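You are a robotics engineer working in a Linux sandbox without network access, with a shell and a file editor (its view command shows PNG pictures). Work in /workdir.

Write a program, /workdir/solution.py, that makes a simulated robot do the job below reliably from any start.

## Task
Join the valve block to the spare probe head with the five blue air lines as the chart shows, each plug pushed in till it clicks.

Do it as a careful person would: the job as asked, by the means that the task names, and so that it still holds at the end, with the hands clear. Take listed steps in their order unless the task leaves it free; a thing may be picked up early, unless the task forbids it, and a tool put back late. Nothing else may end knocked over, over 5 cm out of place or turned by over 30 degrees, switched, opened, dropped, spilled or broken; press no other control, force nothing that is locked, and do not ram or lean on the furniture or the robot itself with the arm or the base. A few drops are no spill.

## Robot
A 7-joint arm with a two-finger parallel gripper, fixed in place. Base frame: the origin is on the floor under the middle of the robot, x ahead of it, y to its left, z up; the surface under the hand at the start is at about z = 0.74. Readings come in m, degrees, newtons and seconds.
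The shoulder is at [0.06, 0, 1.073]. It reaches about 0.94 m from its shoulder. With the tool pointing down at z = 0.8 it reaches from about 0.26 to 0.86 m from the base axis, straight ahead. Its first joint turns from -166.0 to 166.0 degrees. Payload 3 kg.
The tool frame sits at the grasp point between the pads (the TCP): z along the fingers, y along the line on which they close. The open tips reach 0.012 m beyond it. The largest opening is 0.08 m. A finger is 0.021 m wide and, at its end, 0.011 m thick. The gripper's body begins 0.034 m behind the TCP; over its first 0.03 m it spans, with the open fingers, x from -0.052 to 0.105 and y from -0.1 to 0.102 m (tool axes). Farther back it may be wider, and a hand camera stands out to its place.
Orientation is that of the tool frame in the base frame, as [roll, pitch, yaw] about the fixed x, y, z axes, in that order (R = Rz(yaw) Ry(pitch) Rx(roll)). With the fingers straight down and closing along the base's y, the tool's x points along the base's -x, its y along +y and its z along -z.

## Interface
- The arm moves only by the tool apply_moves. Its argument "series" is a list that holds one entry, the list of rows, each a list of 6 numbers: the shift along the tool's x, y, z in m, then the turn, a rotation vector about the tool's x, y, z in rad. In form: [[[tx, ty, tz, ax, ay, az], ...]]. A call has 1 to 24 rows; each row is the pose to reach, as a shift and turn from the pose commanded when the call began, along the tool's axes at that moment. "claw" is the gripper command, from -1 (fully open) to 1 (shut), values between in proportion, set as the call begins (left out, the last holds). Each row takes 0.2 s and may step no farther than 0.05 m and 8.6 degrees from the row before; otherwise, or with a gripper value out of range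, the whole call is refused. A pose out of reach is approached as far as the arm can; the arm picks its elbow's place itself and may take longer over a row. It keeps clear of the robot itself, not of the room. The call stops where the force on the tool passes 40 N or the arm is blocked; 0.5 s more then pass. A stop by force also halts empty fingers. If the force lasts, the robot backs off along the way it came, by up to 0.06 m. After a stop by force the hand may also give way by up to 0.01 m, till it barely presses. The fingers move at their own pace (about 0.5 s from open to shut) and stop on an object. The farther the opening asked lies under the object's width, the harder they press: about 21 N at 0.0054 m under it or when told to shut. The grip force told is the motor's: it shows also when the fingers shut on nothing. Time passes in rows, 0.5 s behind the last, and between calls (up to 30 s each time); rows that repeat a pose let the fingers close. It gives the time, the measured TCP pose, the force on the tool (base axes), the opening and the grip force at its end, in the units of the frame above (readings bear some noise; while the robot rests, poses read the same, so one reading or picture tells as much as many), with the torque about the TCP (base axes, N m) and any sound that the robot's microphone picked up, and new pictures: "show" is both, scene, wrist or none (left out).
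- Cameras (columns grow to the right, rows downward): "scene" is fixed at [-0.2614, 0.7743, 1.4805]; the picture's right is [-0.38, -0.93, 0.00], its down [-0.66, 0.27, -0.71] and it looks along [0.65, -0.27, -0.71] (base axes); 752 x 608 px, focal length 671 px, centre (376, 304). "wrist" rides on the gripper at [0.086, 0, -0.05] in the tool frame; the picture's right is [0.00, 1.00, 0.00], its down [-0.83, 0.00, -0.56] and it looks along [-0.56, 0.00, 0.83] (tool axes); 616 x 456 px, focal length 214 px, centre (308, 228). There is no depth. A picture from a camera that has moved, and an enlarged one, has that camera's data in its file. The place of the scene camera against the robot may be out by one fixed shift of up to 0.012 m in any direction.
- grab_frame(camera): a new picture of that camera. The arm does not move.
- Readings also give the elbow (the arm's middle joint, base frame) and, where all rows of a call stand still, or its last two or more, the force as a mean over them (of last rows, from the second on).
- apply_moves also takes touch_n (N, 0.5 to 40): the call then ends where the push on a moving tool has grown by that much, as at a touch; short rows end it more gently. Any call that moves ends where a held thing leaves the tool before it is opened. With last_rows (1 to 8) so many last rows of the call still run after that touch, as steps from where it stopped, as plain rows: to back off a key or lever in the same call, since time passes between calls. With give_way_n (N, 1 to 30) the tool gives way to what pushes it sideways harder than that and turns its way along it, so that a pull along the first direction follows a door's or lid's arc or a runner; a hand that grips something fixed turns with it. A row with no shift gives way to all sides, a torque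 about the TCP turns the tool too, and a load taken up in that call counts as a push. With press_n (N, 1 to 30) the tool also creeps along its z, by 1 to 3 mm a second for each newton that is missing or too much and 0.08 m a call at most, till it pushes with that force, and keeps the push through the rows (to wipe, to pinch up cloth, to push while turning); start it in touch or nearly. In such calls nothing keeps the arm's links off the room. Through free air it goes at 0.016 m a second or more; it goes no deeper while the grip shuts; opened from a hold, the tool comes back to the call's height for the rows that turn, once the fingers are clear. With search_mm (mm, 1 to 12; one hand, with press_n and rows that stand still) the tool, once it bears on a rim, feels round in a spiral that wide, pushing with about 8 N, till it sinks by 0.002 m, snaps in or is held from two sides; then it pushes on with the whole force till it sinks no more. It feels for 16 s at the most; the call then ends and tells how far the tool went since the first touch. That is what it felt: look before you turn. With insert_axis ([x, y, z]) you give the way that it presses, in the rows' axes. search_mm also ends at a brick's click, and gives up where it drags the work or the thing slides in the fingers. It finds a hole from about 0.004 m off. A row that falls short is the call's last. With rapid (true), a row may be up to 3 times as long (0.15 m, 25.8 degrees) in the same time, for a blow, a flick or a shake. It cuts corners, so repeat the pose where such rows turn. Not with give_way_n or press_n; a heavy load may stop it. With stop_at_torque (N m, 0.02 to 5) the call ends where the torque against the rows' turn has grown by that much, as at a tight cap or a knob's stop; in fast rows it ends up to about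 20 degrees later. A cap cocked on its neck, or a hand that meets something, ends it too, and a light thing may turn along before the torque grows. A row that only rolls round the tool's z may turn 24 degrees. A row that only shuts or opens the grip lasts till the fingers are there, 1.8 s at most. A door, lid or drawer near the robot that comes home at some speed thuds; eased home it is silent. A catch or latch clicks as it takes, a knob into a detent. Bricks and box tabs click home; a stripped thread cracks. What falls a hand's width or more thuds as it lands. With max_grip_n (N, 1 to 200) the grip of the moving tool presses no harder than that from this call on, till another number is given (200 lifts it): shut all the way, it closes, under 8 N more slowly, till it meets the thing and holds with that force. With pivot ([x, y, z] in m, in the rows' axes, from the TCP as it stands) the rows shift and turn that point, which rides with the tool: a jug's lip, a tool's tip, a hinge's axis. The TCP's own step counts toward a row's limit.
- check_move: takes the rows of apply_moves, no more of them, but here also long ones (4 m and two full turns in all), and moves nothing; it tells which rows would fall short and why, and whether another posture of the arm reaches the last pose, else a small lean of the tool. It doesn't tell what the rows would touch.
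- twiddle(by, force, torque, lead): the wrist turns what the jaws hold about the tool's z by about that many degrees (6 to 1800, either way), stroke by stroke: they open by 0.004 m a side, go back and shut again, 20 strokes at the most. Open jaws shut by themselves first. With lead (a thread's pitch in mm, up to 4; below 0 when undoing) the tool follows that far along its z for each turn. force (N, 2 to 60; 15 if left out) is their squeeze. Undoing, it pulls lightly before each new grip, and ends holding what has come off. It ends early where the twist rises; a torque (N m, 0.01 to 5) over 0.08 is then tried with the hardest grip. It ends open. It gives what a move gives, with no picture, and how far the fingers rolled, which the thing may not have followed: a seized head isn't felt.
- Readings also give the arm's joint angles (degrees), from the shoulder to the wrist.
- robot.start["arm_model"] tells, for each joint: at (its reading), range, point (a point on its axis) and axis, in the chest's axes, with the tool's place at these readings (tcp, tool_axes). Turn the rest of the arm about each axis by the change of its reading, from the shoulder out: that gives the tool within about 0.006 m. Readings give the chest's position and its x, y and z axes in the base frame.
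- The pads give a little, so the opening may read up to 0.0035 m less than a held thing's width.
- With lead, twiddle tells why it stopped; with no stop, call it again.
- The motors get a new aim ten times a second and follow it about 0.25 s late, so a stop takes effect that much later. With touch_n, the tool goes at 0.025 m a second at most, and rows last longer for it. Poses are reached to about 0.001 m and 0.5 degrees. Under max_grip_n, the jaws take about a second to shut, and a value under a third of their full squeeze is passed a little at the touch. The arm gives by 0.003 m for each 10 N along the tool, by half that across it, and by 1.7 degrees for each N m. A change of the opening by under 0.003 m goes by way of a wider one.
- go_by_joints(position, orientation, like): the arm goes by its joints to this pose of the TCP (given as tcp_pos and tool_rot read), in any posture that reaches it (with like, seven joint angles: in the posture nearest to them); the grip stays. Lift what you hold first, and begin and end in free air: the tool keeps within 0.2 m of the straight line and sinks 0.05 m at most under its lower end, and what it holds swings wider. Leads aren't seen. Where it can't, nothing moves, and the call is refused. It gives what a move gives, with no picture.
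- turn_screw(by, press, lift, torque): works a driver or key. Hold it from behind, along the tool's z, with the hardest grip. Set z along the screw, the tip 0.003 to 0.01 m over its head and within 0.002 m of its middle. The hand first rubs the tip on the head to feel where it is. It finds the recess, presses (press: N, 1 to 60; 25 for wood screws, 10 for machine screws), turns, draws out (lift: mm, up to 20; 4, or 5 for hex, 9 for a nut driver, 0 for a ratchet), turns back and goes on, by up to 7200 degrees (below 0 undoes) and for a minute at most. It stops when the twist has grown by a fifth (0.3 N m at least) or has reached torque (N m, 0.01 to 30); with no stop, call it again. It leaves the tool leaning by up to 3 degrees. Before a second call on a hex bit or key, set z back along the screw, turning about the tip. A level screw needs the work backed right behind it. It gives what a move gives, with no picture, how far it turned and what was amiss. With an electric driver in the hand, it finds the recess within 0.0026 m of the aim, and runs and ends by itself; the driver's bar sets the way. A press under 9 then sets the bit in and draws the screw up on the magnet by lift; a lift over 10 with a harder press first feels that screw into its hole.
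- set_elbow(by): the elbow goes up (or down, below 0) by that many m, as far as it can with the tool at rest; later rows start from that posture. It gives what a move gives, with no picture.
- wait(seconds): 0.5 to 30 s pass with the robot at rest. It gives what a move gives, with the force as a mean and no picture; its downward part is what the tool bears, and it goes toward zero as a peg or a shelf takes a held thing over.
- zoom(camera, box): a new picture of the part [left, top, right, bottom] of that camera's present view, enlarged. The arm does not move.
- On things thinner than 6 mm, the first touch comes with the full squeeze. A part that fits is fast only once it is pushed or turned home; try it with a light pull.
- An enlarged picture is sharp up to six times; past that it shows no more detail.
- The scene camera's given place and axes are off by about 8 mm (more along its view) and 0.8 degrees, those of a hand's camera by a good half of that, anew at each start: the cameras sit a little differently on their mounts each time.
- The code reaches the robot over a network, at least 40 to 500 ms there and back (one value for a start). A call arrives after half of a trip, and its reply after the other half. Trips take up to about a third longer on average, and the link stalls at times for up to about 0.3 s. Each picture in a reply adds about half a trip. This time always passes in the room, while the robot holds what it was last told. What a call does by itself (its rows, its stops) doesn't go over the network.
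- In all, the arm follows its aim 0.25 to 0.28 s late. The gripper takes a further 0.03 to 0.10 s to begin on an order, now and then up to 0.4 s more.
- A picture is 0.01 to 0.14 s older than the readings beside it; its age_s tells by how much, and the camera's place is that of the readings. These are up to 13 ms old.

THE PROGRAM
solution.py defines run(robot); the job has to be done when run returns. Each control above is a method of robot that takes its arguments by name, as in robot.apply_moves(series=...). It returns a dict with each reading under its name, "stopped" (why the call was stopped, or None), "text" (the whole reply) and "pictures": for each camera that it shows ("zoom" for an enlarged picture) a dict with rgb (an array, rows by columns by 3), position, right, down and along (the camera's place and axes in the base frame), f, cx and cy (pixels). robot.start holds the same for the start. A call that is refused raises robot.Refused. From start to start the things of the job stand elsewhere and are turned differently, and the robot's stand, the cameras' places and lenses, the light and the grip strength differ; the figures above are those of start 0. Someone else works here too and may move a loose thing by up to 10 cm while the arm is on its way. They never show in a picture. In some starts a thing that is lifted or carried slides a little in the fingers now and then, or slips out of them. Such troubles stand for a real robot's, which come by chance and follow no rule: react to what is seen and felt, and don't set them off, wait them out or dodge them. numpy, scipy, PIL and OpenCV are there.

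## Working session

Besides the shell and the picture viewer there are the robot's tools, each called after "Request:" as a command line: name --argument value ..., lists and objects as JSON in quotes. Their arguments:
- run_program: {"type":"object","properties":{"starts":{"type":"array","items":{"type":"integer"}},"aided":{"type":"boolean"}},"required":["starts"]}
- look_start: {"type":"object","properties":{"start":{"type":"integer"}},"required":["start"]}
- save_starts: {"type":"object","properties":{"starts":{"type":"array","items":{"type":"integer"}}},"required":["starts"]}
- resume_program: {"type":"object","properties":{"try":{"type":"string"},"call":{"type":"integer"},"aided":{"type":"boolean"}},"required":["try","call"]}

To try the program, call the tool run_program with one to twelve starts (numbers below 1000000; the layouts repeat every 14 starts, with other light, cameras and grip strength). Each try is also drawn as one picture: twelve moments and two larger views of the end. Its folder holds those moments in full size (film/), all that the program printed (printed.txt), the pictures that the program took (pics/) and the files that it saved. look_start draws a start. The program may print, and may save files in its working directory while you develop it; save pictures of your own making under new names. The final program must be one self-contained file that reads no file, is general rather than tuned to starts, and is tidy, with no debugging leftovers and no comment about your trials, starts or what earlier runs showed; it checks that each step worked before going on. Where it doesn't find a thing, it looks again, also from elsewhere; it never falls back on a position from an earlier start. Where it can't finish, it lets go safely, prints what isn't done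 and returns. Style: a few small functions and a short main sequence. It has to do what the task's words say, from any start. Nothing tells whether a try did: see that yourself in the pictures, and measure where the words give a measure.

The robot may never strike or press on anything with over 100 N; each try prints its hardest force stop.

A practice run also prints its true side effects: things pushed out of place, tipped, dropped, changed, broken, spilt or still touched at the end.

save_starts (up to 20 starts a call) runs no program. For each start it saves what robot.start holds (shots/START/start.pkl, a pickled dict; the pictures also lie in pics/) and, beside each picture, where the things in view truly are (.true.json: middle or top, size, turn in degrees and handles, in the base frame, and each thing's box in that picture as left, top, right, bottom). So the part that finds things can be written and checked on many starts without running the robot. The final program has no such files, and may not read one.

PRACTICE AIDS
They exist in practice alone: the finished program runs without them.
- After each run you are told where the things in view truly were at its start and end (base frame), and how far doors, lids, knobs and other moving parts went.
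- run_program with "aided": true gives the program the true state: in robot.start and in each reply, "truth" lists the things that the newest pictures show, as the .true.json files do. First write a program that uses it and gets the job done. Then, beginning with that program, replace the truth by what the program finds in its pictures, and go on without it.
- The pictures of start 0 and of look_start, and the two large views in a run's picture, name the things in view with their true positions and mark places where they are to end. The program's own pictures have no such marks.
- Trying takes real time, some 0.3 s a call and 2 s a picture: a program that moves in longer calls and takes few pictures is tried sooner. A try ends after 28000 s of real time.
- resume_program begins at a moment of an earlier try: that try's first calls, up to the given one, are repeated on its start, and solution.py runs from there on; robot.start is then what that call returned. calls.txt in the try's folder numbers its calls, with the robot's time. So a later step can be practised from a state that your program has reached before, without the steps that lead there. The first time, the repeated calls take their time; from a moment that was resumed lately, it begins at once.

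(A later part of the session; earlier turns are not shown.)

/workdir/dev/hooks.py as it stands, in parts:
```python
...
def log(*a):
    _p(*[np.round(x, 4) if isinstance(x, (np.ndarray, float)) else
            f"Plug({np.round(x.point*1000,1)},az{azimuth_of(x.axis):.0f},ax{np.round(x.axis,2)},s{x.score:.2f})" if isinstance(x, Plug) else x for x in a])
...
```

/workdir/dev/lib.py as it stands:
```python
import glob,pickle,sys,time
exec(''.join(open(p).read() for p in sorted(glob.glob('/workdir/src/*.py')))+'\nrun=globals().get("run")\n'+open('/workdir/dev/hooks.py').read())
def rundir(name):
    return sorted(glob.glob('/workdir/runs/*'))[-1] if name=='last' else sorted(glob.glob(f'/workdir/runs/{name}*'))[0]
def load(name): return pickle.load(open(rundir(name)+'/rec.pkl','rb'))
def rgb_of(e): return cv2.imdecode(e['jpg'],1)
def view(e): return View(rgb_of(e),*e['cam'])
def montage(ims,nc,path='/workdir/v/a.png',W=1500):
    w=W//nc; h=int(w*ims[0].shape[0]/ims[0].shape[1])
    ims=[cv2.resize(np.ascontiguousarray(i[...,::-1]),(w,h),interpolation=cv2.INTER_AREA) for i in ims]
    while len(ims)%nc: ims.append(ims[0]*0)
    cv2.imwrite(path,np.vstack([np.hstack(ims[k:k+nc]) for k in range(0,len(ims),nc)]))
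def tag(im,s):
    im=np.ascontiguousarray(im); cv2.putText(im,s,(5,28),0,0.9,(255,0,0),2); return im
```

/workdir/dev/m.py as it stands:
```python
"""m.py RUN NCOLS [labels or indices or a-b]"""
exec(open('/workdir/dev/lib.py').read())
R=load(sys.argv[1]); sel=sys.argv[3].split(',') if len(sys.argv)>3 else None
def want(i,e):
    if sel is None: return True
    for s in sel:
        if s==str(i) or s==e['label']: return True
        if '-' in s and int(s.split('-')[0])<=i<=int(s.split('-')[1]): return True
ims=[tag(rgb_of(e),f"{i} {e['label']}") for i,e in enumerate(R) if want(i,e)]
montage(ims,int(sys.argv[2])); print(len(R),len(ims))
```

View /workdir/v/a.png

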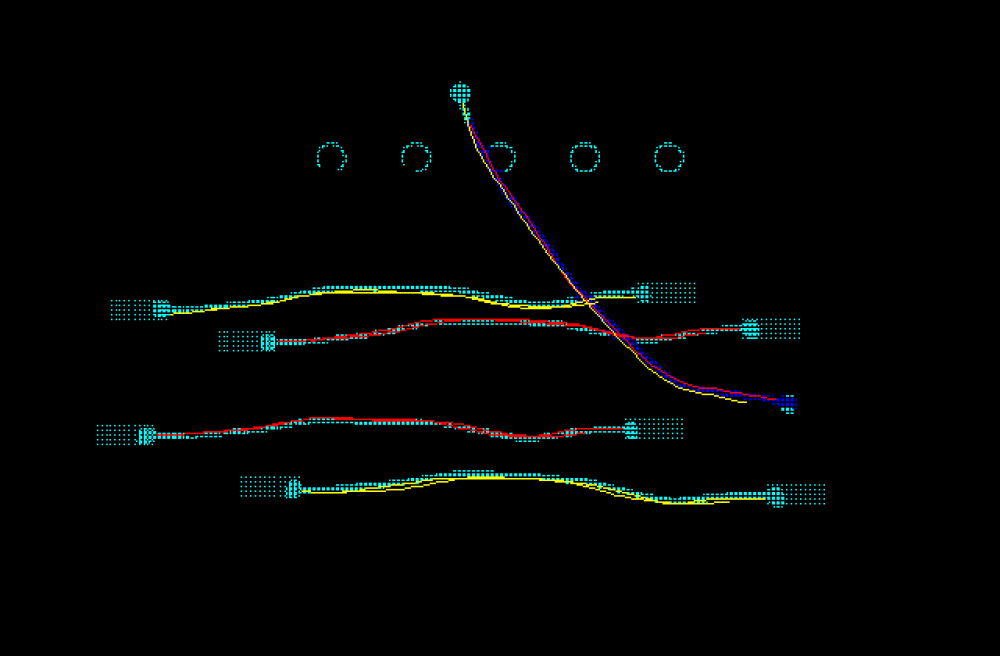

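Request:
run_program --starts '[10,3,0,2]' --aided true

```text
start 10: the program ran to its end; ended at 814 s after 872 calls; force stops 0; side effects: none; picture: runs/010_start10/film.png
truly, at the start (base frame, m): blue air line middle [0.075, 0.4, 0.743]; air line plug middle [-0.047, 0.518, 0.746], turned 133.0 degrees; air line plug middle [0.192, 0.279, 0.746], turned 127.0 degrees; blue air line middle [0.067, 0.467, 0.743]; air line plug middle [-0.054, 0.585, 0.746], turned 133.0 degrees; air line plug middle [0.184, 0.345, 0.746], turned 127.0 degrees; blue air line middle [0.131, 0.474, 0.743]; air line plug middle [0.001, 0.582, 0.746], turned 137.0 degrees; air line plug middle [0.257, 0.362, 0.746], turned 132.0 degrees; blue air line middle [0.16, 0.509, 0.743]; air line plug middle [0.039, 0.626, 0.746], turned 132.0 degrees; air line plug middle [0.277, 0.387, 0.746], turned 123.0 degrees; blue air line middle [0.181, 0.56, 0.743]; air line plug middle [0.063, 0.681, 0.746], turned 131.0 degrees; air line plug middle [0.294, 0.435, 0.746], turned 126.0 degrees; rod cap middle [0.34, 0.261, 0.754], turned -45.0 degrees
truly, at the end (base frame, m): blue air line middle [0.333, 0.577, 0.854]; air line plug middle [0.296, 0.645, 0.861], turned 139.0 degrees; air line plug middle [0.297, 0.509, 0.787], turned -138.0 degrees; blue air line middle [0.323, 0.585, 0.891]; air line plug middle [0.387, 0.554, 0.861], turned 88.0 degrees; air line plug middle [0.263, 0.543, 0.786], turned -142.0 degrees; blue air line middle [0.249, 0.678, 0.866]; air line plug middle [0.229, 0.577, 0.786], turned 36.0 degrees; air line plug middle [0.205, 0.734, 0.863], turned -140.0 degrees; blue air line middle [0.27, 0.632, 0.893]; air line plug middle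 [0.341, 0.599, 0.861], turned 92.0 degrees; air line plug middle [0.195, 0.611, 0.785], turned -174.0 degrees; blue air line middle [0.185, 0.549, 0.743]; air line plug middle [0.071, 0.673, 0.746], turned 127.0 degrees; air line plug middle [0.303, 0.429, 0.747], turned 137.0 degrees; spring retainer middle [-0.109, 0.618, 0.757], turned -45.0 degrees
Filled: BCDE1345
real time 1876

start 3: the program ran to its end; ended at 235 s after 157 calls; force stops 1, the hardest at 40 N; side effects: none; picture: runs/010_start3/film.png
truly, at the start (base frame, m): blue air line middle [0.356, 0.266, 0.743]; air line plug middle [0.353, 0.435, 0.746], turned 90.0 degrees; air line plug middle [0.356, 0.097, 0.746], turned 85.0 degrees; blue air line middle [0.319, 0.174, 0.743]; air line plug middle [0.319, 0.343, 0.746], turned 87.0 degrees; air line plug middle [0.313, 0.005, 0.746], turned 81.0 degrees; blue air line middle [0.448, 0.136, 0.762]; air line plug middle [0.574, 0.223, 0.753], turned 167.0 degrees; air line plug middle [0.369, -0.002, 0.746], turned 39.0 degrees; blue air line middle [0.418, 0.19, 0.743]; air line plug middle [0.411, 0.359, 0.746], turned 90.0 degrees; air line plug middle [0.42, 0.021, 0.746], turned 85.0 degrees; blue air line middle [0.44, 0.257, 0.743]; air line plug middle [0.432, 0.426, 0.746], turned 90.0 degrees; air line plug middle [0.443, 0.089, 0.746], turned 84.0 degrees; spring retainer middle [0.31, 0.464, 0.757], turned -90.0 degrees
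truly, at the end (base frame, m): blue air line middle [0.338, 0.25, 0.744]; air line plug middle [0.354, 0.418, 0.746], turned 111.0 degrees; air line plug middle [0.352, 0.086, 0.747], turned -63.0 degrees; blue air line middle [0.319, 0.174, 0.743]; air line plug middle [0.319, 0.343, 0.746], turned 88.0 degrees; air line plug middle [0.313, 0.005, 0.746], turned 86.0 degrees; blue air line middle [0.472, 0.052, 0.782]; air line plug middle [0.335, 0.075, 0.747], turned 63.0 degrees; air line plug middle [0.519, 0.101, 0.787], turned 161.0 degrees; blue air line middle [0.418, 0.188, 0.743]; air line plug middle [0.411, 0.357, 0.747], turned 92.0 degrees; air line plug middle [0.419, 0.019, 0.747], turned 90.0 degrees; blue air line middle [0.44, 0.257, 0.743]; air line plug middle [0.432, 0.426, 0.746], turned 90.0 degrees; air line plug middle [0.443, 0.089, 0.746], turned 84.0 degrees; spring retainer middle [0.31, 0.464, 0.757], turned -90.0 degrees
Line E-3: the plug is not in the fingers.
Line E-3: the plug is not in the fingers.
Line E-3: the plug is not in the fingers.
Line E-3: the plug is not in the fingers.
Line E-3: the plug is not in the fingers.
Line E-3: the plug is not in the fingers.
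Filled: E
real time 363

start 0: the program ran to its end; ended at 894 s after 425 calls; force stops 0; side effects: none; picture: runs/010_start0/film.png
truly, at the start (base frame, m): blue air line middle [0.216, 0.482, 0.743]; air line plug middle [0.096, 0.601, 0.746], turned 132.0 degrees; air line plug middle [0.33, 0.358, 0.746], turned 126.0 degrees; blue air line middle [0.285, 0.466, 0.743]; air line plug middle [0.179, 0.598, 0.746], turned 126.0 degrees; air line plug middle [0.385, 0.331, 0.746], turned 120.0 degrees; blue air line middle [0.234, 0.566, 0.743]; air line plug middle [0.12, 0.69, 0.746], turned 130.0 degrees; air line plug middle [0.345, 0.438, 0.746], turned 124.0 degrees; blue air line middle [0.275, 0.612, 0.743]; air line plug middle [0.152, 0.728, 0.746], turned 134.0 degrees; air line plug middle [0.393, 0.492, 0.746], turned 128.0 degrees; blue air line middle [0.295, 0.654, 0.743]; air line plug middle [0.168, 0.765, 0.746], turned 136.0 degrees; air line plug middle [0.418, 0.539, 0.746], turned 130.0 degrees; bearing shell middle [0.429, 0.292, 0.75], turned -45.0 degrees
truly, at the end (base frame, m): blue air line middle [0.474, 0.661, 0.88]; air line plug middle [0.528, 0.625, 0.861], turned 44.0 degrees; air line plug middle [0.405, 0.614, 0.787], turned -141.0 degrees; blue air line middle [0.46, 0.682, 0.864]; air line plug middle [0.438, 0.716, 0.863], turned 30.0 degrees; air line plug middle [0.438, 0.58, 0.785], turned -142.0 degrees; blue air line middle [0.397, 0.735, 0.865]; air line plug middle [0.346, 0.806, 0.862], turned 89.0 degrees; air line plug middle [0.371, 0.648, 0.787], turned -152.0 degrees; blue air line middle [0.42, 0.705, 0.878]; air line plug middle [0.336, 0.682, 0.786], turned 16.0 degrees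; air line plug middle [0.482, 0.67, 0.861], turned -18.0 degrees; blue air line middle [0.342, 0.781, 0.877]; air line plug middle [0.302, 0.716, 0.785], turned 13.0 degrees; air line plug middle [0.391, 0.76, 0.862], turned -83.0 degrees; spring retainer middle [0.033, 0.689, 0.757], turned -45.0 degrees
Line B-4: a move fell short (stopped in row 16: the held thing left the tool; the commanded pose is now the measured one).
Line B-4: the plug did not click.
Line B-4: the plug did not click.
Filled: ABCDE12345
real time 1419

start 2: the program ran to its end; ended at 649 s after 583 calls; force stops 0; side effects: none; picture: runs/010_start2/film.png
truly, at the start (base frame, m): blue air line middle [0.003, 0.46, 0.743]; air line plug middle [-0.117, 0.579, 0.746], turned 132.0 degrees; air line plug middle [0.119, 0.338, 0.746], turned 127.0 degrees; blue air line middle [0.07, 0.468, 0.743]; air line plug middle [-0.042, 0.594, 0.746], turned 129.0 degrees; air line plug middle [0.177, 0.338, 0.746], turned 123.0 degrees; blue air line middle [0.043, 0.537, 0.743]; air line plug middle [-0.075, 0.658, 0.746], turned 132.0 degrees; air line plug middle [0.157, 0.413, 0.746], turned 126.0 degrees; blue air line middle [0.099, 0.558, 0.743]; air line plug middle [-0.028, 0.669, 0.746], turned 136.0 degrees; air line plug middle [0.222, 0.442, 0.746], turned 130.0 degrees; blue air line middle [0.196, 0.651, 0.743]; air line plug middle [0.061, 0.753, 0.746], turned 31.0 degrees; air line plug middle [0.327, 0.545, 0.747], turned -77.0 degrees; spring retainer middle [-0.144, 0.653, 0.757], turned -45.0 degrees
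truly, at the end (base frame, m): blue air line middle [0.276, 0.648, 0.863]; air line plug middle [0.261, 0.68, 0.862], turned 91.0 degrees; air line plug middle [0.261, 0.545, 0.786], turned -135.0 degrees; blue air line middle [0.299, 0.624, 0.877]; air line plug middle [0.351, 0.59, 0.861], turned 27.0 degrees; air line plug middle [0.227, 0.578, 0.786], turned -143.0 degrees; blue air line middle [0.205, 0.718, 0.862]; air line plug middle [0.169, 0.77, 0.862], turned 90.0 degrees; air line plug middle [0.193, 0.612, 0.786], turned -144.0 degrees; blue air line middle [0.102, 0.546, 0.743]; air line plug middle [-0.02, 0.663, 0.746], turned 131.0 degrees; air line plug middle [0.229, 0.436, 0.747], turned 142.0 degrees; blue air line middle [0.196, 0.651, 0.743]; air line plug middle [0.061, 0.753, 0.746], turned 31.0 degrees; air line plug middle [0.327, 0.545, 0.747], turned -77.0 degrees; spring retainer middle [-0.144, 0.653, 0.757], turned -45.0 degrees
Line E-3: the plug is unclear from close by.
Line E-3: a move fell short (out of reach).
Line B-4: the plug is unclear from close by.
Line B-4: a move fell short (out of reach).
Filled: CDE135
real time 1296
```

```bash
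cd /workdir && cat > dev/s.sh <<'E'
#!/bin/bash
# brief log
grep -v "^  <pic\|^  \[\|^signs\|^survey" runs/$1*/log.txt | sed 's/,ax\[[^]]*\]//g; s/  */ /g; s/Plug//g' | cut -c1-${2:-200}
E
chmod +x dev/s.sh; dev/s.sh 010_start0 | head -90; for s in 10 2; do echo == $s; dev/s.sh 010_start$s | grep "choose\|SETB\|lay" | tail -16; done
```

```text
calibrate 39 0.97 [ 5.7 2.7 1.3 2.1 -10.3 -0.6 -9.1 3.4 0.1 102.7 -9. 3.3 0.2 151.6]
digits [2 4 1 5 3] [0.98 0.99 0.99 0.99 0.99] [0.79 0.6 0.7 0.72 0.78]
choose ([ 226. -212. 6.5],az-10,s0.99) [ 0.226 -0.212 0.0167 -10. 45. 0. ] 6.2699
close ([ 225. -213. 6.5],az-10,s1.00) ([ 225. -213. 6.5],az-10,s1.00) ([ 224.3 -212.9 6.1],az-8,s0.91)
held (along 0.7 up -11.2 y -0.0 pitch 0.1 s 1.00) seen (along 1.3 up -11.8 y -0.1 pitch -0.8 s 0.75)
lay ([ 113.4 -199.2 6.5],az-85,s1.00)
held (along 0.7 up -11.2 y -0.0 pitch 0.1 s 1.00) seen (along 2.0 up -12.3 y 0.3 pitch 7.4 s 0.79)
found [ 0.865 -0.9307 -8.4419]
pushed [ 0.795 -0.577 -9.6419]
choose ([ 103. -188. 6.5],az-140,s0.51) [ 0.103 -0.188 0.0167 -140. 45. 0. ] 9.084
close ([ 107. -189. 6.5],az-120,s0.69) ([ 106. -187. 6.5],az-120,s0.83) ([ 105. -187.3 8.9],az-123,s0.70)
held (along 0.6 up -11.7 y 0.0 pitch -0.2 s 1.00) seen (along 1.8 up -15.1 y 0.3 pitch 0.9 s 0.90)
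held (along 0.6 up -11.7 y 0.0 pitch -0.2 s 1.00) seen (along 2.7 up -11.5 y 0.3 pitch 14.4 s 0.66)
found [-0.1334 1.3168 -4.9097]
pushed [ 0.0804 2.2357 -8.6097]
choose ([ 167. -232. 6.5],az0,s0.98) [ 0.167 -0.232 0.0167 0. 45. 0. ] 6.4392
close ([ 165. -232. 6.5],az0,s0.91) ([ 166. -232. 6.5],az0,s0.96) ([ 166. -233.4 5.8],az-2,s0.84)
held (along -0.0 up -12.3 y 0.0 pitch 0.0 s 1.00) seen (along 0.1 up -12.0 y -0.3 pitch -6.5 s 0.50)
lay ([ 84.5 -206.8 6.5],az-80,s1.00)
held (along -0.0 up -12.3 y 0.0 pitch 0.0 s 1.00) seen (along 0.8 up -12.8 y 0.0 pitch 6.1 s 0.65)
found [ 0.6021 -0.232 -8.5362]
pushed [ 0.6026 0.0508 -8.6362]
choose ([ 76. -185. 6.5],az-110,s0.64) [ 0.076 -0.185 0.0167 -110. 45. 0. ] 10.0114
close ([ 75. -183. 6.5],az-120,s1.00) ([ 75. -183. 6.5],az-120,s0.97) ([ 75.1 -183.5 6.2],az-117,s0.69)
held (along 1.3 up -11.8 y -0.0 pitch -0.2 s 1.00) seen (along 0.5 up -17.2 y 0.1 pitch 4.7 s 0.85)
held (along 1.3 up -11.8 y -0.0 pitch -0.2 s 1.00) seen (along 1.8 up -11.0 y 0.8 pitch 12.6 s 0.71)
found [ 0.9286 -1.5659 -9.0203]
pushed [ 0.7879 -1.1414 -10.4203]
choose ([ 120. -165. 6.5],az0,s0.92) [ 0.12 -0.165 0.0167 0. 45. 0. ] 6.2452
close ([ 120. -167. 6.5],az-10,s0.98) ([ 120. -165. 6.5],az0,s0.95) ([ 119.7 -166.5 5.2],az-3,s0.90)
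held (along 0.7 up -10.9 y 0.0 pitch 0.1 s 1.00) seen (along 2.2 up -10.2 y -0.2 pitch -1.6 s 0.72)
lay ([ 33. -187.1 6.5],az-80,s1.00)
held (along 0.7 up -10.9 y 0.0 pitch 0.1 s 1.00) seen (along -0.5 up -13.0 y 0.2 pitch 9.5 s 0.69)
found [ 0.9138 0.1544 -7.6342]
pushed [ 0.9138 0.1544 -7.7342]
choose ([ 26. -181. 6.5],az-120,s0.65) [ 0.026 -0.181 0.0167 -120. 45. 0. ] 10.0146
close ([ 25. -180. 6.5],az-130,s0.98) ([ 27. -181. 6.5],az-120,s1.00) ([ 26.3 -180.1 5.5],az-125,s0.70)
held (along -0.3 up -12.5 y 0.0 pitch -0.3 s 1.00) seen (along -0.0 up -16.6 y 0.0 pitch 0.8 s 0.85)
held (along -0.3 up -12.5 y 0.0 pitch -0.3 s 1.00) seen (along 1.2 up -10.2 y 0.2 pitch -0.4 s 0.60)
found [-0.4124 0.0929 -7.3531]
pushed [-0.2712 -0.0488 -8.4531]
choose ([-203. -96. 6.5],az180,s0.51) [ -0.203 -0.096 0.0167 180. 45. 0. ] 5.5095
close ([-201. -97. 6.5],az180,s1.00) ([-202. -97. 6.5],az180,s1.00) ([-200.9 -96.8 5.7],az180,s0.92)
held (along -1.2 up -17.8 y -0.0 pitch 0.1 s 1.00) seen (along -1.8 up -17.8 y -1.2 pitch -3.2 s 0.74)
SETBACK a move fell short (stopped in row 16: the held thing left the tool; the commanded pose is now the measured one)
choose ([-203. -150. 6.5],az180,s0.51) [ -0.203 -0.15 0.0167 180. 45. 0. ] 5.8083
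close ([-200. -152. 6.5],az-170,s0.99) ([-201. -150. 6.5],az180,s0.96) ([-201.1 -151.4 5.8],az-176,s0.94)
held (along 2.3 up -11.2 y 0.0 pitch 0.2 s 1.00) seen (along 1.3 up -14.3 y -0.2 pitch -2.9 s 0.76)
lay ([ -15. -187.1 6.5],az-80,s1.00)
held (along 2.3 up -11.2 y 0.0 pitch 0.2 s 1.00) seen (along 2.2 up -10.6 y 0.2 pitch 5.7 s 0.67)
found [-0.1399 -0.0024 -3.1655]
pushed [ 0.2849 0.2797 -9.4655]
choose ([ -21. -176. 6.5],az-120,s0.84) [ -0.021 -0.176 0.0167 -120. 45. 0. ] 10.191
close ([ -19. -176. 6.5],az-110,s0.87) ([ -22. -177. 6.5],az-120,s0.96) ([ -20.5 -176.2 6.1],az-113,s0.82)
held (along 0.8 up -11.3 y 0.0 pitch -0.1 s 1.00) seen (along 1.0 up -13.2 y 0.0 pitch -0.7 s 0.76)
held (along 0.8 up -11.3 y 0.0 pitch -0.1 s 1.00) seen (along 1.3 up -11.4 y 0.6 pitch 7.7 s 0.68)
found [-1.8094 -5.9458 -8.2274]
pushed [ -2.0222 -6.299 -11.7274]
SETBACK the plug did not click
choose ([ -8. -207. 6.5],az-120,s0.76) [ -0.008 -0.207 0.0167 -120. 45. 0. ] 10.1772
close ([ -8. -205. 6.5],az-120,s0.99) ([ -9. -207. 6.5],az-120,s1.00) ([ -8.5 -206.3 7.4],az-119,s0.72)
held (along 1.1 up -9.1 y 0.0 pitch -0.0 s 1.00) seen (along 4.3 up -13.0 y 0.4 pitch 4.2 s 0.82)
held (along 1.1 up -9.1 y 0.0 pitch -0.0 s 1.00) seen (along 4.7 up -0.9 y 1.4 pitch 22.3 s 0.50)
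found [-0.4691 -6.4569 -5.7344]
pushed [-0.8218 -5.9613 -8.5344]
SETBACK the plug did not click
choose ([ -52. -205. 6.5],az-140,s0.75) [ -0.052 -0.205 0.0167 -140. 45. 0. ] 10.1612
close ([ -51. -204. 6.5],az-140,s1.00) ([ -51. -204. 6.5],az-140,s0.99) ([ -51.5 -203.1 6.7],az-145,s0.87)
held (along 2.1 up -9.5 y 0.0 pitch -0.1 s 1.00) seen (along 2.1 up -15.6 y 0.1 pitch 3.4 s 0.91)
held (along 2.1 up -9.5 y 0.0 pitch -0.1 s 1.00) seen (along 3.2 up -10.3 y 0.3 pitch 11.1 s 0.68)
found [-0.2142 -1.679 -9.5565]
pushed [-0.2851 -1.7496 -9.9565]
choose ([-217. -62. 6.5],az-170,s0.54) [ -0.217 -0.062 0.0167 -170. 45. 0. ] 5.0725
close ([-215. -59. 6.5],az180,s1.00) ([-217. -59. 6.5],az180,s1.00) ([-215.9 -59.5 6. ],az-177,s0.87)
held (along 0.1 up -13.3 y 0.0 pitch 0.2 s 1.00) seen (along -1.6 up -18.8 y -0.4 pitch 0.0 s 0.88)
lay ([ -63. -187.1 6.5],az-80,s1.00)
held (along 0.1 up -13.3 y 0.0 pitch 0.2 s 1.00) seen (along -0.1 up -14.6 y 0.3 pitch 7.1 s 0.68)
found [-0.1484 -0.7055 -3.5778]
pushed [ 0.2769 -0.1406 -10.3778]
choose ([ -67. -177. 6.5],az-120,s0.64) [ -0.067 -0.177 0.0167 -120. 45. 0. ] 9.9928
close ([ -67. -175. 6.5],az-120,s0.83) ([ -67. -176. 6.5],az-120,s1.00) ([ -66.8 -176.6 5.2],az-114,s0.79)
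held (along 0.2 up -13.6 y -0.0 pitch -0.1 s 1.00) seen (along -0.1 up -15.9 y 0.1 pitch 0.9 s 0.65)
held (along 0.2 up -13.6 y -0.0 pitch -0.1 s 1.00) seen (along 0.4 up -11.3 y 0.2 pitch -3.2 s 0.56)
found [ 0.4273 0.1983 -3.1792]
pushed [ 0.1442 0.0573 -9.6792]
== 10
lay ([ 33. -187.1 6.5],az-80,s1.00)
choose ([ 18. -177. 6.5],az-120,s0.73) [ 0.018 -0.177 0.0167 -120. 45. 0. ] 10.0835
choose ([ 159. -100. 6.5],az0,s0.97) [ 0.1654 -0.1 0.0163 180. 20. 0. ] 3.6662
choose ([139. -54. 6.5],az0,s0.91) [ 0.1475 -0.054 0.0169 180. 40. 0. ] 3.1458
choose ([139. -55. 6.5],az0,s0.99) [ 0.1475 -0.055 0.0169 180. 40. 0. ] 3.1646
choose ([160. -89. 6.5],az10,s0.96) [ 0.1642 -0.0897 0.0188 10. 0. 12. ] 3.1371
choose ([ 34. -186. 6.5],az-90,s0.70) [ 0.034 -0.186 0.0167 -90. 45. 0. ] 6.0682
lay ([ -31.4 -189.3 6.5],az-85,s1.00)
choose ([ -43. -181. 6.5],az-130,s0.91) [ -0.043 -0.181 0.0167 -130. 45. 0. ] 10.2741
choose ([143. -55. 6.5],az0,s0.97) [ 0.1515 -0.055 0.0169 180. 40. 0. ] 3.3597
choose ([143. -57. 6.5],az0,s0.98) [ 0.1515 -0.057 0.0169 180. 40. 0. ] 3.4143
choose ([144. -58. 6.5],az0,s0.98) [ 0.1504 -0.058 0.0163 180. 20. 0. ] 3.4134
choose ([145. -59. 6.5],az0,s0.99) [ 0.1514 -0.059 0.0163 180. 20. 0. ] 3.4741
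choose ([146. -57. 6.5],az0,s0.99) [ 0.1524 -0.057 0.0163 180. 20. 0. ] 3.508
choose ([146. -59. 6.5],az0,s0.98) [ 0.1524 -0.059 0.0163 180. 20. 0. ] 3.5111
choose ([147. -54. 6.5],az0,s1.00) [ 0.1534 -0.054 0.0163 180. 20. 0. ] 3.4046
== 2
choose ([ 134. -182. 6.5],az-110,s0.71) [ 0.134 -0.182 0.0167 -110. 45. 0. ] 8.2018
choose ([ 173. -206. 6.5],az-10,s0.98) [ 0.173 -0.206 0.0167 -10. 45. 0. ] 6.3941
lay ([ 84.5 -206.8 6.5],az-80,s1.00)
choose ([ 75. -192. 6.5],az-120,s0.55) [ 0.075 -0.192 0.0167 -120. 45. 0. ] 9.9344
choose ([ 106. -166. 6.5],az0,s0.96) [ 0.106 -0.166 0.0167 0. 45. 0. ] 6.2891
lay ([ 33. -187.1 6.5],az-80,s1.00)
choose ([ 28. -181. 6.5],az-120,s0.78) [ 0.028 -0.181 0.0167 -120. 45. 0. ] 10.1397
choose ([-189. -116. 6.5],az180,s0.78) [ -0.189 -0.116 0.0167 180. 45. 0. ] 5.4254
SETBACK the plug is unclear from close by
choose ([-184. 8. 6.5],az-170,s0.74) [-0.19 0.0055 0.0209 10. 20. 12. ] 4.228
SETBACK a move fell short (out of reach)
choose ([ 131. -101. 6.5],az0,s0.99) [ 0.1374 -0.101 0.0163 180. 20. 0. ] 3.6964
choose ([ 134. -102. 6.5],az0,s1.00) [ 0.1404 -0.102 0.0163 180. 20. 0. ] 3.7001
choose ([ 136. -103. 6.5],az0,s0.99) [ 0.1424 -0.103 0.0163 180. 20. 0. ] 3.701
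choose ([ 137. -105. 6.5],az10,s0.95) [ 0.1454 -0.1035 0.0169 190. 40. 0. ] 3.5306
choose ([ 139. -101. 6.5],az10,s0.94) [ 0.1474 -0.0995 0.0169 190. 40. 0. ] 3.4167
```

```bash
cd /workdir && python dev/m.py 010_start0 5 done,run,join
```

```text
125 10
```

View /workdir/v/a.png

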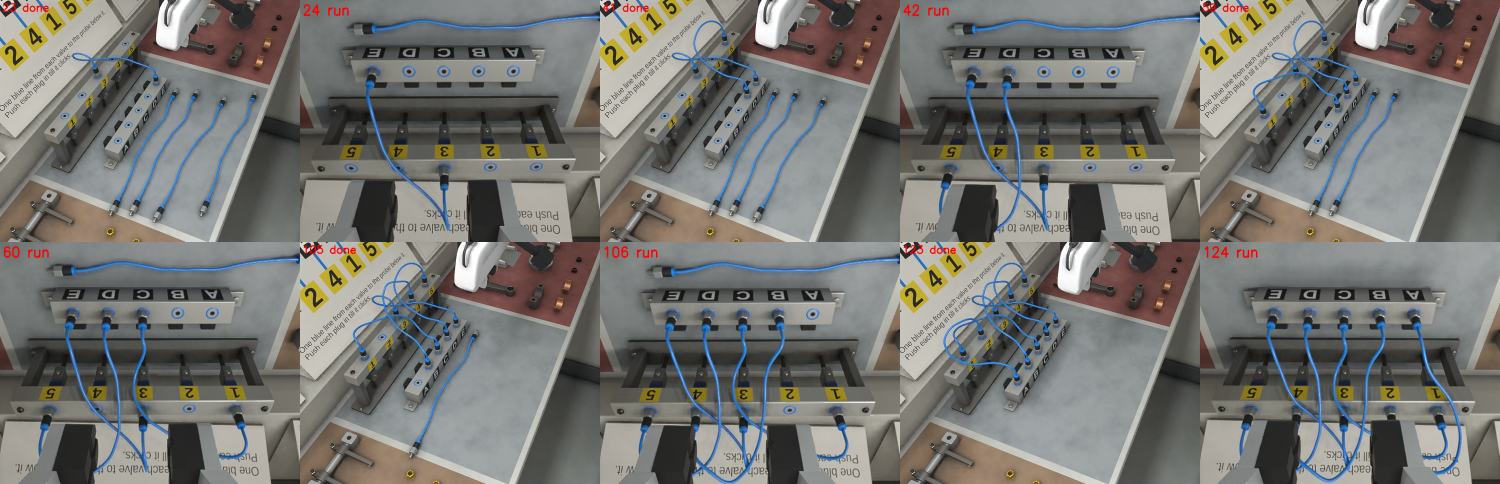

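```bash
cd /workdir && ls && wc -l src/*.py dev/*.py && cat build.py && cat src/a_head.py src/b_view.py
```

```text
build.py
dev
pics
runs
shots
solution.py
src
start0
v
  110 src/a_head.py
  156 src/b_view.py
  116 src/c_arm.py
   93 src/d_plugs.py
  118 src/e_room.py
   29 src/f_setup.py
  279 src/g_job.py
   74 dev/base.py
   21 dev/e1.py
   67 dev/e2.py
   50 dev/fix.py
   43 dev/hooks.py
   10 dev/k2.py
   41 dev/kin.py
   11 dev/lay.py
   14 dev/lib.py
   10 dev/m.py
   52 dev/meas.py
   30 dev/meas2.py
   16 dev/meas3.py
   10 dev/mont.py
   21 dev/t1.py
   18 dev/t2.py
   10 dev/t3.py
   15 dev/t4.py
 1414 total
import sys,glob
parts=sorted(glob.glob('src/*.py'))
mode=sys.argv[1] if len(sys.argv)>1 else 'dev'
text=''.join(open(p).read() for p in parts)
if mode=='final':
    text=''.join(l for l in text.splitlines(True) if not l.rstrip().endswith('# dev')).rstrip()+'\n'
else:
    if mode!='dev': text+='\n\n'+open(mode).read()
    text+=open('dev/hooks.py').read()
compile(text,'solution.py','exec')
open('solution.py','w').write(text); print(len(text.splitlines()),'lines')
"""Joins the valve block to the probe head with the five air lines, as the chart shows.

Work is done in the bench frame: its origin lies on the bench under the middle valve,
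x runs along the valves, y toward the probe head and z up. Lengths are in metres and
angles in degrees. A tool pose is [x, y, z, azimuth, lean, roll]: the hand's camera is on
the side of the azimuth, and the fingers lean that way from straight down.
"""
from dataclasses import dataclass
from itertools import product

import cv2
import numpy as np
from scipy import ndimage
from scipy.optimize import least_squares, linear_sum_assignment
from scipy.spatial import cKDTree
from scipy.spatial.transform import Rotation

X, Y, Z = np.eye(3)
BENCH_HEIGHT = 0.74
PORT_NAMES = "ABCDE12345"
PORTS = np.array([[0.048 * k, 0.0, 0.036] for k in range(-2, 3)]
                 + [[0.064 * k, 0.095, 0.112] for k in range(-2, 3)])
RING_RADIUS = 0.008

# A plug is placed by its grip point, on its axis in the black sleeve.
# Pieces of its outline: what lies inside, from and to where along the axis, at which radius,
# from and to which angle off the line of sight, and whether it faces the tip (1), the hose (-1) or aside.
OUTLINE = ([(kind, along, radius, (angle, angle), 0) for angle in (-87, 87) for kind, along, radius in (
    ("blue", (-0.0082, -0.0062), 0.0055), ("dark", (-0.004, 0.0005), 0.0059),
    ("dark", (0.0010, 0.0055), 0.0059), ("metal", (0.022, 0.026), 0.0023))]
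    + [("blue", (-0.005, -0.005), 0.0059, (a - 10, a + 10), 1) for a in (-52, -26, 0, 26, 52)]
    + [("blue", (-0.0089, -0.0089), 0.0055, (a - 15, a + 15), -1) for a in (-50, 50)]
    + [("dark", (0.0071, 0.0071), 0.0068, (-30, 30), 1), ("metal", (0.0287, 0.0287), 0.0004, (-90, 90), 1)])
TIP, NIPPLE, LYING_HEIGHT, HOSE = 0.029, 0.010, 0.0065, 0.31

CAMERA_PLACE = np.array([0.086, 0.0, -0.05])
CAMERA_AXES = np.array([[0.0, 1.0, 0.0], [-0.827, 0.0, -0.562], [-0.562, 0.0, 0.827]])
CAMERA_TILT = 34.2
FRONT = -90.0
OPENING = 0.026

# Boxes by two corners: the fixture, what stands around the mat, and the hand in the tool's axes.
FIXTURE = [((-0.127, -0.018, 0), (0.127, 0.037, 0.036)), ((-0.147, -0.013, 0), (0.147, 0.013, 0.008)),
           ((-0.183, 0.078, 0), (0.183, 0.112, 0.113)), ((-0.192, 0.068, 0), (0.192, 0.122, 0.006))]
SURROUNDINGS = [((-1, 0.15, 0), (1, 1, 0.08)), ((-1, 0.19, 0), (1, 1, 0.2)), ((-1, 0.24, 0), (1, 1, 1)),
                ((-1, -0.27, 0), (-0.255, 1, 0.036)), ((-1, -0.02, 0), (-0.25, 1, 0.05)),
                ((0.262, -0.27, 0), (1, 1, 0.036)), ((-1, -0.1, 0), (-0.35, 1, 0.2)), ((0.35, -0.27, 0), (1, 1, 0.16))]
HAND = [((-0.024, -0.102, -0.10), (0.024, 0.102, -0.036)), ((0.085, -0.014, -0.08), (0.109, 0.014, -0.047)),
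        ((0.0, -0.012, -0.08), (0.09, 0.012, -0.05)), ((-0.052, -0.02, -0.095), (-0.024, 0.02, -0.055)),
        ((-0.045, -0.045, -0.28), (0.045, 0.045, -0.10))]
FINGERS = [((-0.009, 0.013, -0.008), (0.009, 0.025, 0.012)), ((-0.0105, 0.017, -0.036), (0.0105, 0.04, -0.008)),
           ((-0.009, -0.025, -0.008), (0.009, -0.013, 0.012)), ((-0.0105, -0.04, -0.036), (0.0105, -0.017, -0.008))]


class Setback(Exception):
    """A step did not work out."""


@dataclass
class Plug:
    point: np.ndarray
    axis: np.ndarray
    score: float = 1.0


def unit(v):
    return np.asarray(v, float) / np.linalg.norm(v, axis=-1, keepdims=True)


def level(azimuth):
    """The level direction at this many degrees from x."""
    a = np.radians(azimuth)
    return np.stack([np.cos(a), np.sin(a), np.zeros_like(a)], -1)


def azimuth_of(v):
    return np.degrees(np.arctan2(v[1], v[0]))


def wrapped(angle):
    return (angle + 180) % 360 - 180


def turn(axis, degrees):
    return Rotation.from_rotvec(np.radians(degrees) * np.asarray(axis, float)).as_matrix()


def pose_at(point, azimuth, lean, roll=0.0):
    return np.r_[point, azimuth, lean, roll]


def axes_of(pose):
    return Rotation.from_euler("xyz", [180 + pose[5], -pose[4], pose[3]], degrees=True).as_matrix()


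def pose_from(point, axes):
    roll, pitch, yaw = Rotation.from_matrix(axes).as_euler("xyz", degrees=True)
    return pose_at(point, yaw, -pitch, wrapped(roll - 180))


def shifted(pose, shift):
    return np.r_[pose[:3] + shift, pose[3:]]


def viewpoint(target, distance, azimuth, tilt):
    """The pose in which the hand's camera looks at target, tilted toward azimuth from straight above."""
    pose = pose_at(target, azimuth, CAMERA_TILT - tilt)
    return shifted(pose, -axes_of(pose) @ (CAMERA_PLACE + distance * CAMERA_AXES[2]))


# ---------------------------------------------------------------- pictures

class View:
    """A picture and its camera; axes holds the rows right, down and along."""

    def __init__(self, rgb, place, axes, focal, centre):
        self.rgb, self.place, self.axes, self.focal, self.centre = rgb, place, axes, focal, centre
        colour = rgb.astype(np.float32)
        tint = (colour[..., 2] - colour[..., 0]) / (colour[..., 2] + colour[..., 0] + 20)
        self.tint = tint - np.float32(np.median(np.append(tint[np.abs(tint) < 0.22], 0)))
        self.blue = np.clip((self.tint - 0.12) / 0.24, 0, 1).astype(np.float32)
        self.value = colour.max(2)
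        self.light = np.percentile(self.value, 60)

    def project(self, points):
        local = (points - self.place) @ self.axes.T
        return self.centre + self.focal * local[..., :2] / np.maximum(local[..., 2:], 1e-3)

    def on_level(self, pixels, height):
        rays = (pixels - self.centre) / self.focal @ self.axes[:2] + self.axes[2]
        return self.place + rays * (height - self.place[2]) / np.minimum(rays[..., 2:], -1e-3)

    def sample(self, image, points):
        """The image's values at a two-dimensional array of points; 0 outside the picture."""
        pixels = (self.project(points) - 0.5).astype(np.float32)
        return cv2.remap(image, pixels[..., 0], pixels[..., 1], cv2.INTER_LINEAR)

    def darkness(self, light):
        return (np.clip((0.62 - self.value / light) / 0.2, 0, 1) * (1 - self.blue)).astype(np.float32)


def patch(centre, across, up, half_width, half_height, step):
    """A grid of points in a plane, as rows from the top."""
    a = np.arange(-round(half_width / step), round(half_width / step) + 1) * step
    b = np.arange(round(half_height / step), -round(half_height / step) - 1, -1) * step
    return centre + a[None, :, None] * across + b[:, None, None] * up


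def remounted(place, axes, mount):
    """A camera's place and axes after a shift and turn along its own axes."""
    return place + mount[:3] @ axes, Rotation.from_rotvec(mount[3:]).as_matrix() @ axes


# ---------------------------------------------------------------- the fixture

def ring_response(tint, step):
    """High where a level picture shows a blue ring with no blue in or around it."""
    def around(radius):
        shifts = level(np.arange(0.0, 360, 30))[:, :2] * radius / step
        return np.stack([cv2.warpAffine(tint, np.c_[np.eye(2), s], tint.shape[::-1]) for s in shifts])
    on = around(RING_RADIUS)
    return np.minimum(np.sort(on - around(0.013), 0)[2:8].mean(0), np.sort(on, 0)[3] - cv2.blur(tint, (3, 3)))


def port_row_guesses(peaks, ports):
    """Origins and x axes under which two of the peaks are ports of this row."""
    pitch = ports[1, 0] - ports[0, 0]
    for a in peaks:
        for b in peaks:
            n = round(np.linalg.norm(b - a) / pitch)
            if 2 <= n <= 4 and abs(np.linalg.norm(b - a) - n * pitch) < 0.006:
                axes = turn(Z, azimuth_of(b - a))
                for first in range(5 - n):
                    yield ((a + b) / 2 - axes @ (ports[first] + ports[first + n]) / 2), axes


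def find_fixture(view, height, step=0.0015, reach=0.6):
    """Origin and axes of the bench frame in the view's frame, or None."""
    middle = view.on_level(view.centre, height)
    responses, guesses = [], []
    for ports in (PORTS[:5], PORTS[5:]):
        grid = patch(middle + ports[0, 2] * Z, X, Y, reach, reach, step)
        response = ring_response(view.sample(view.tint, grid), step)
        responses.append(ndimage.maximum_filter(response, 7))
        tops = (response == responses[-1]) & (response > 0.02)
        guesses += port_row_guesses(grid[tops][np.argsort(-response[tops])[:12]], ports)

    def support(guess):
        cells = ((guess[0] + PORTS @ guess[1].T - middle)[:, :2] * [1, -1] + reach) / step
        cells = np.clip(np.round(cells).astype(int), 0, len(responses[0]) - 1)
        found = np.array([responses[k // 5][row, col] for k, (col, row) in enumerate(cells)])
        return np.clip(found / 0.06, 0, 1).sum() + 0.1 * found.sum()

    best = max(guesses, key=support, default=None)
    return best if best is not None and support(best) > 5.5 else None


def ring_pixel(view, port, step=0.00025):
    """Where the picture shows the middle of the ring expected near port, or None."""
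    grid = patch(port, X, Y, 0.023, 0.023, step)
    radius = np.linalg.norm(patch(np.zeros(3), X, Y, 0.012, 0.012, step), axis=2)
    model = np.exp(-((radius - RING_RADIUS) / 0.0012) ** 2).astype(np.float32)
    match = cv2.matchTemplate(view.sample(view.tint, grid), model, cv2.TM_CCOEFF_NORMED)
    if match.max() < 0.72:
        return None
    row, col = ndimage.center_of_mass(np.maximum(match - 0.85 * match.max(), 0))
    return view.project(port + step * ((col - len(match) // 2) * X - (row - len(match) // 2) * Y))


def calibrate(views):
    """The hand camera's mount error and the true ports, from rings seen in several poses."""
    seen = [(view, k, ring_pixel(view, port)) for view in views for k, port in enumerate(PORTS)]
    seen = [s for s in seen if s[2] is not None]
    if len(seen) < 5 * len(views):
        raise Setback("too few ports are in view")

    def ports_of(q):
        return np.vstack([PORTS[:5] @ turn(Z, q[9]).T + q[6:9], PORTS[5:] @ turn(Z, q[13]).T + q[10:13]])

    def misfit(q):
        ports, errors = ports_of(q), []
        for view, k, pixel in seen:
            place, axes = remounted(view.place, view.axes, q[:6])
            local = axes @ (ports[k] - place)
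            errors += list((view.centre + view.focal * local[:2] / local[2] - pixel) / 0.3)
        return np.r_[errors, q[:3] / 0.004, q[3:6] / 0.008, (q[8] - q[12]) / 0.001]

    fit = least_squares(misfit, np.zeros(14), loss="soft_l1", x_scale=[1e-3] * 9 + [0.1] + [1e-3] * 3 + [0.1])
    log("calibrate", len(seen), np.round(np.std(fit.fun), 2), np.round(fit.x * 1000, 1))  # dev
    if np.median(np.abs(fit.fun)) > 2:
        raise Setback("the views of the ports disagree")
    return fit.x[:6], ports_of(fit.x)


# ---------------------------------------------------------------- the chart

def digits(view, plane):
    """The digits on the five yellow tiles in this plane, from the left, each as a small picture."""
    colour = view.sample(view.rgb, plane).astype(np.float32)
    yellow = view.sample(view.tint, plane) < -0.28
    tiles, count = ndimage.label(ndimage.binary_fill_holes(ndimage.binary_closing(yellow, np.ones((3, 13)))))
    sizes = np.bincount(tiles.ravel(), minlength=6)[1:]
    largest = np.argsort(-sizes)[:5]
    if count < 5 or sizes[largest[-1]] < 0.4 * sizes[largest[0]]:
        raise Setback("five yellow tiles are not in view")
    pictures = []
    for k in sorted(largest + 1, key=lambda k: np.nonzero(tiles == k)[1].mean()):
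        inside = ndimage.binary_erosion(tiles == k, iterations=2)
        ink = inside & (colour.max(2) < 0.62 * np.percentile(colour[inside, 0], 80))
        rows, cols = np.nonzero(ink)
        scale = 8 / max(rows.std(), 1)
        warp = np.array([[scale, 0, 20 - scale * cols.mean()], [0, scale, 20 - scale * rows.mean()]])
        pictures.append(cv2.GaussianBlur(cv2.warpAffine(ink.astype(np.float32), warp, (40, 40)), (0, 0), 1).ravel())
    return np.array(pictures)


def match_digits(chart, labels):
    """For each of the chart's digits, which of the labels it is."""
    likeness = np.nan_to_num(np.corrcoef(chart, labels)[:5, 5:])
    order = linear_sum_assignment(-likeness)[1]
    log("digits", order + 1, np.round(likeness[range(5), order], 2), np.round(np.sort(likeness, 1)[:, -2], 2))  # dev
    if np.sum(likeness.argmax(1) == order) < 4 or np.median(likeness[range(5), order]) < 0.8:
        raise Setback("the chart's digits are unclear")
    return order
```

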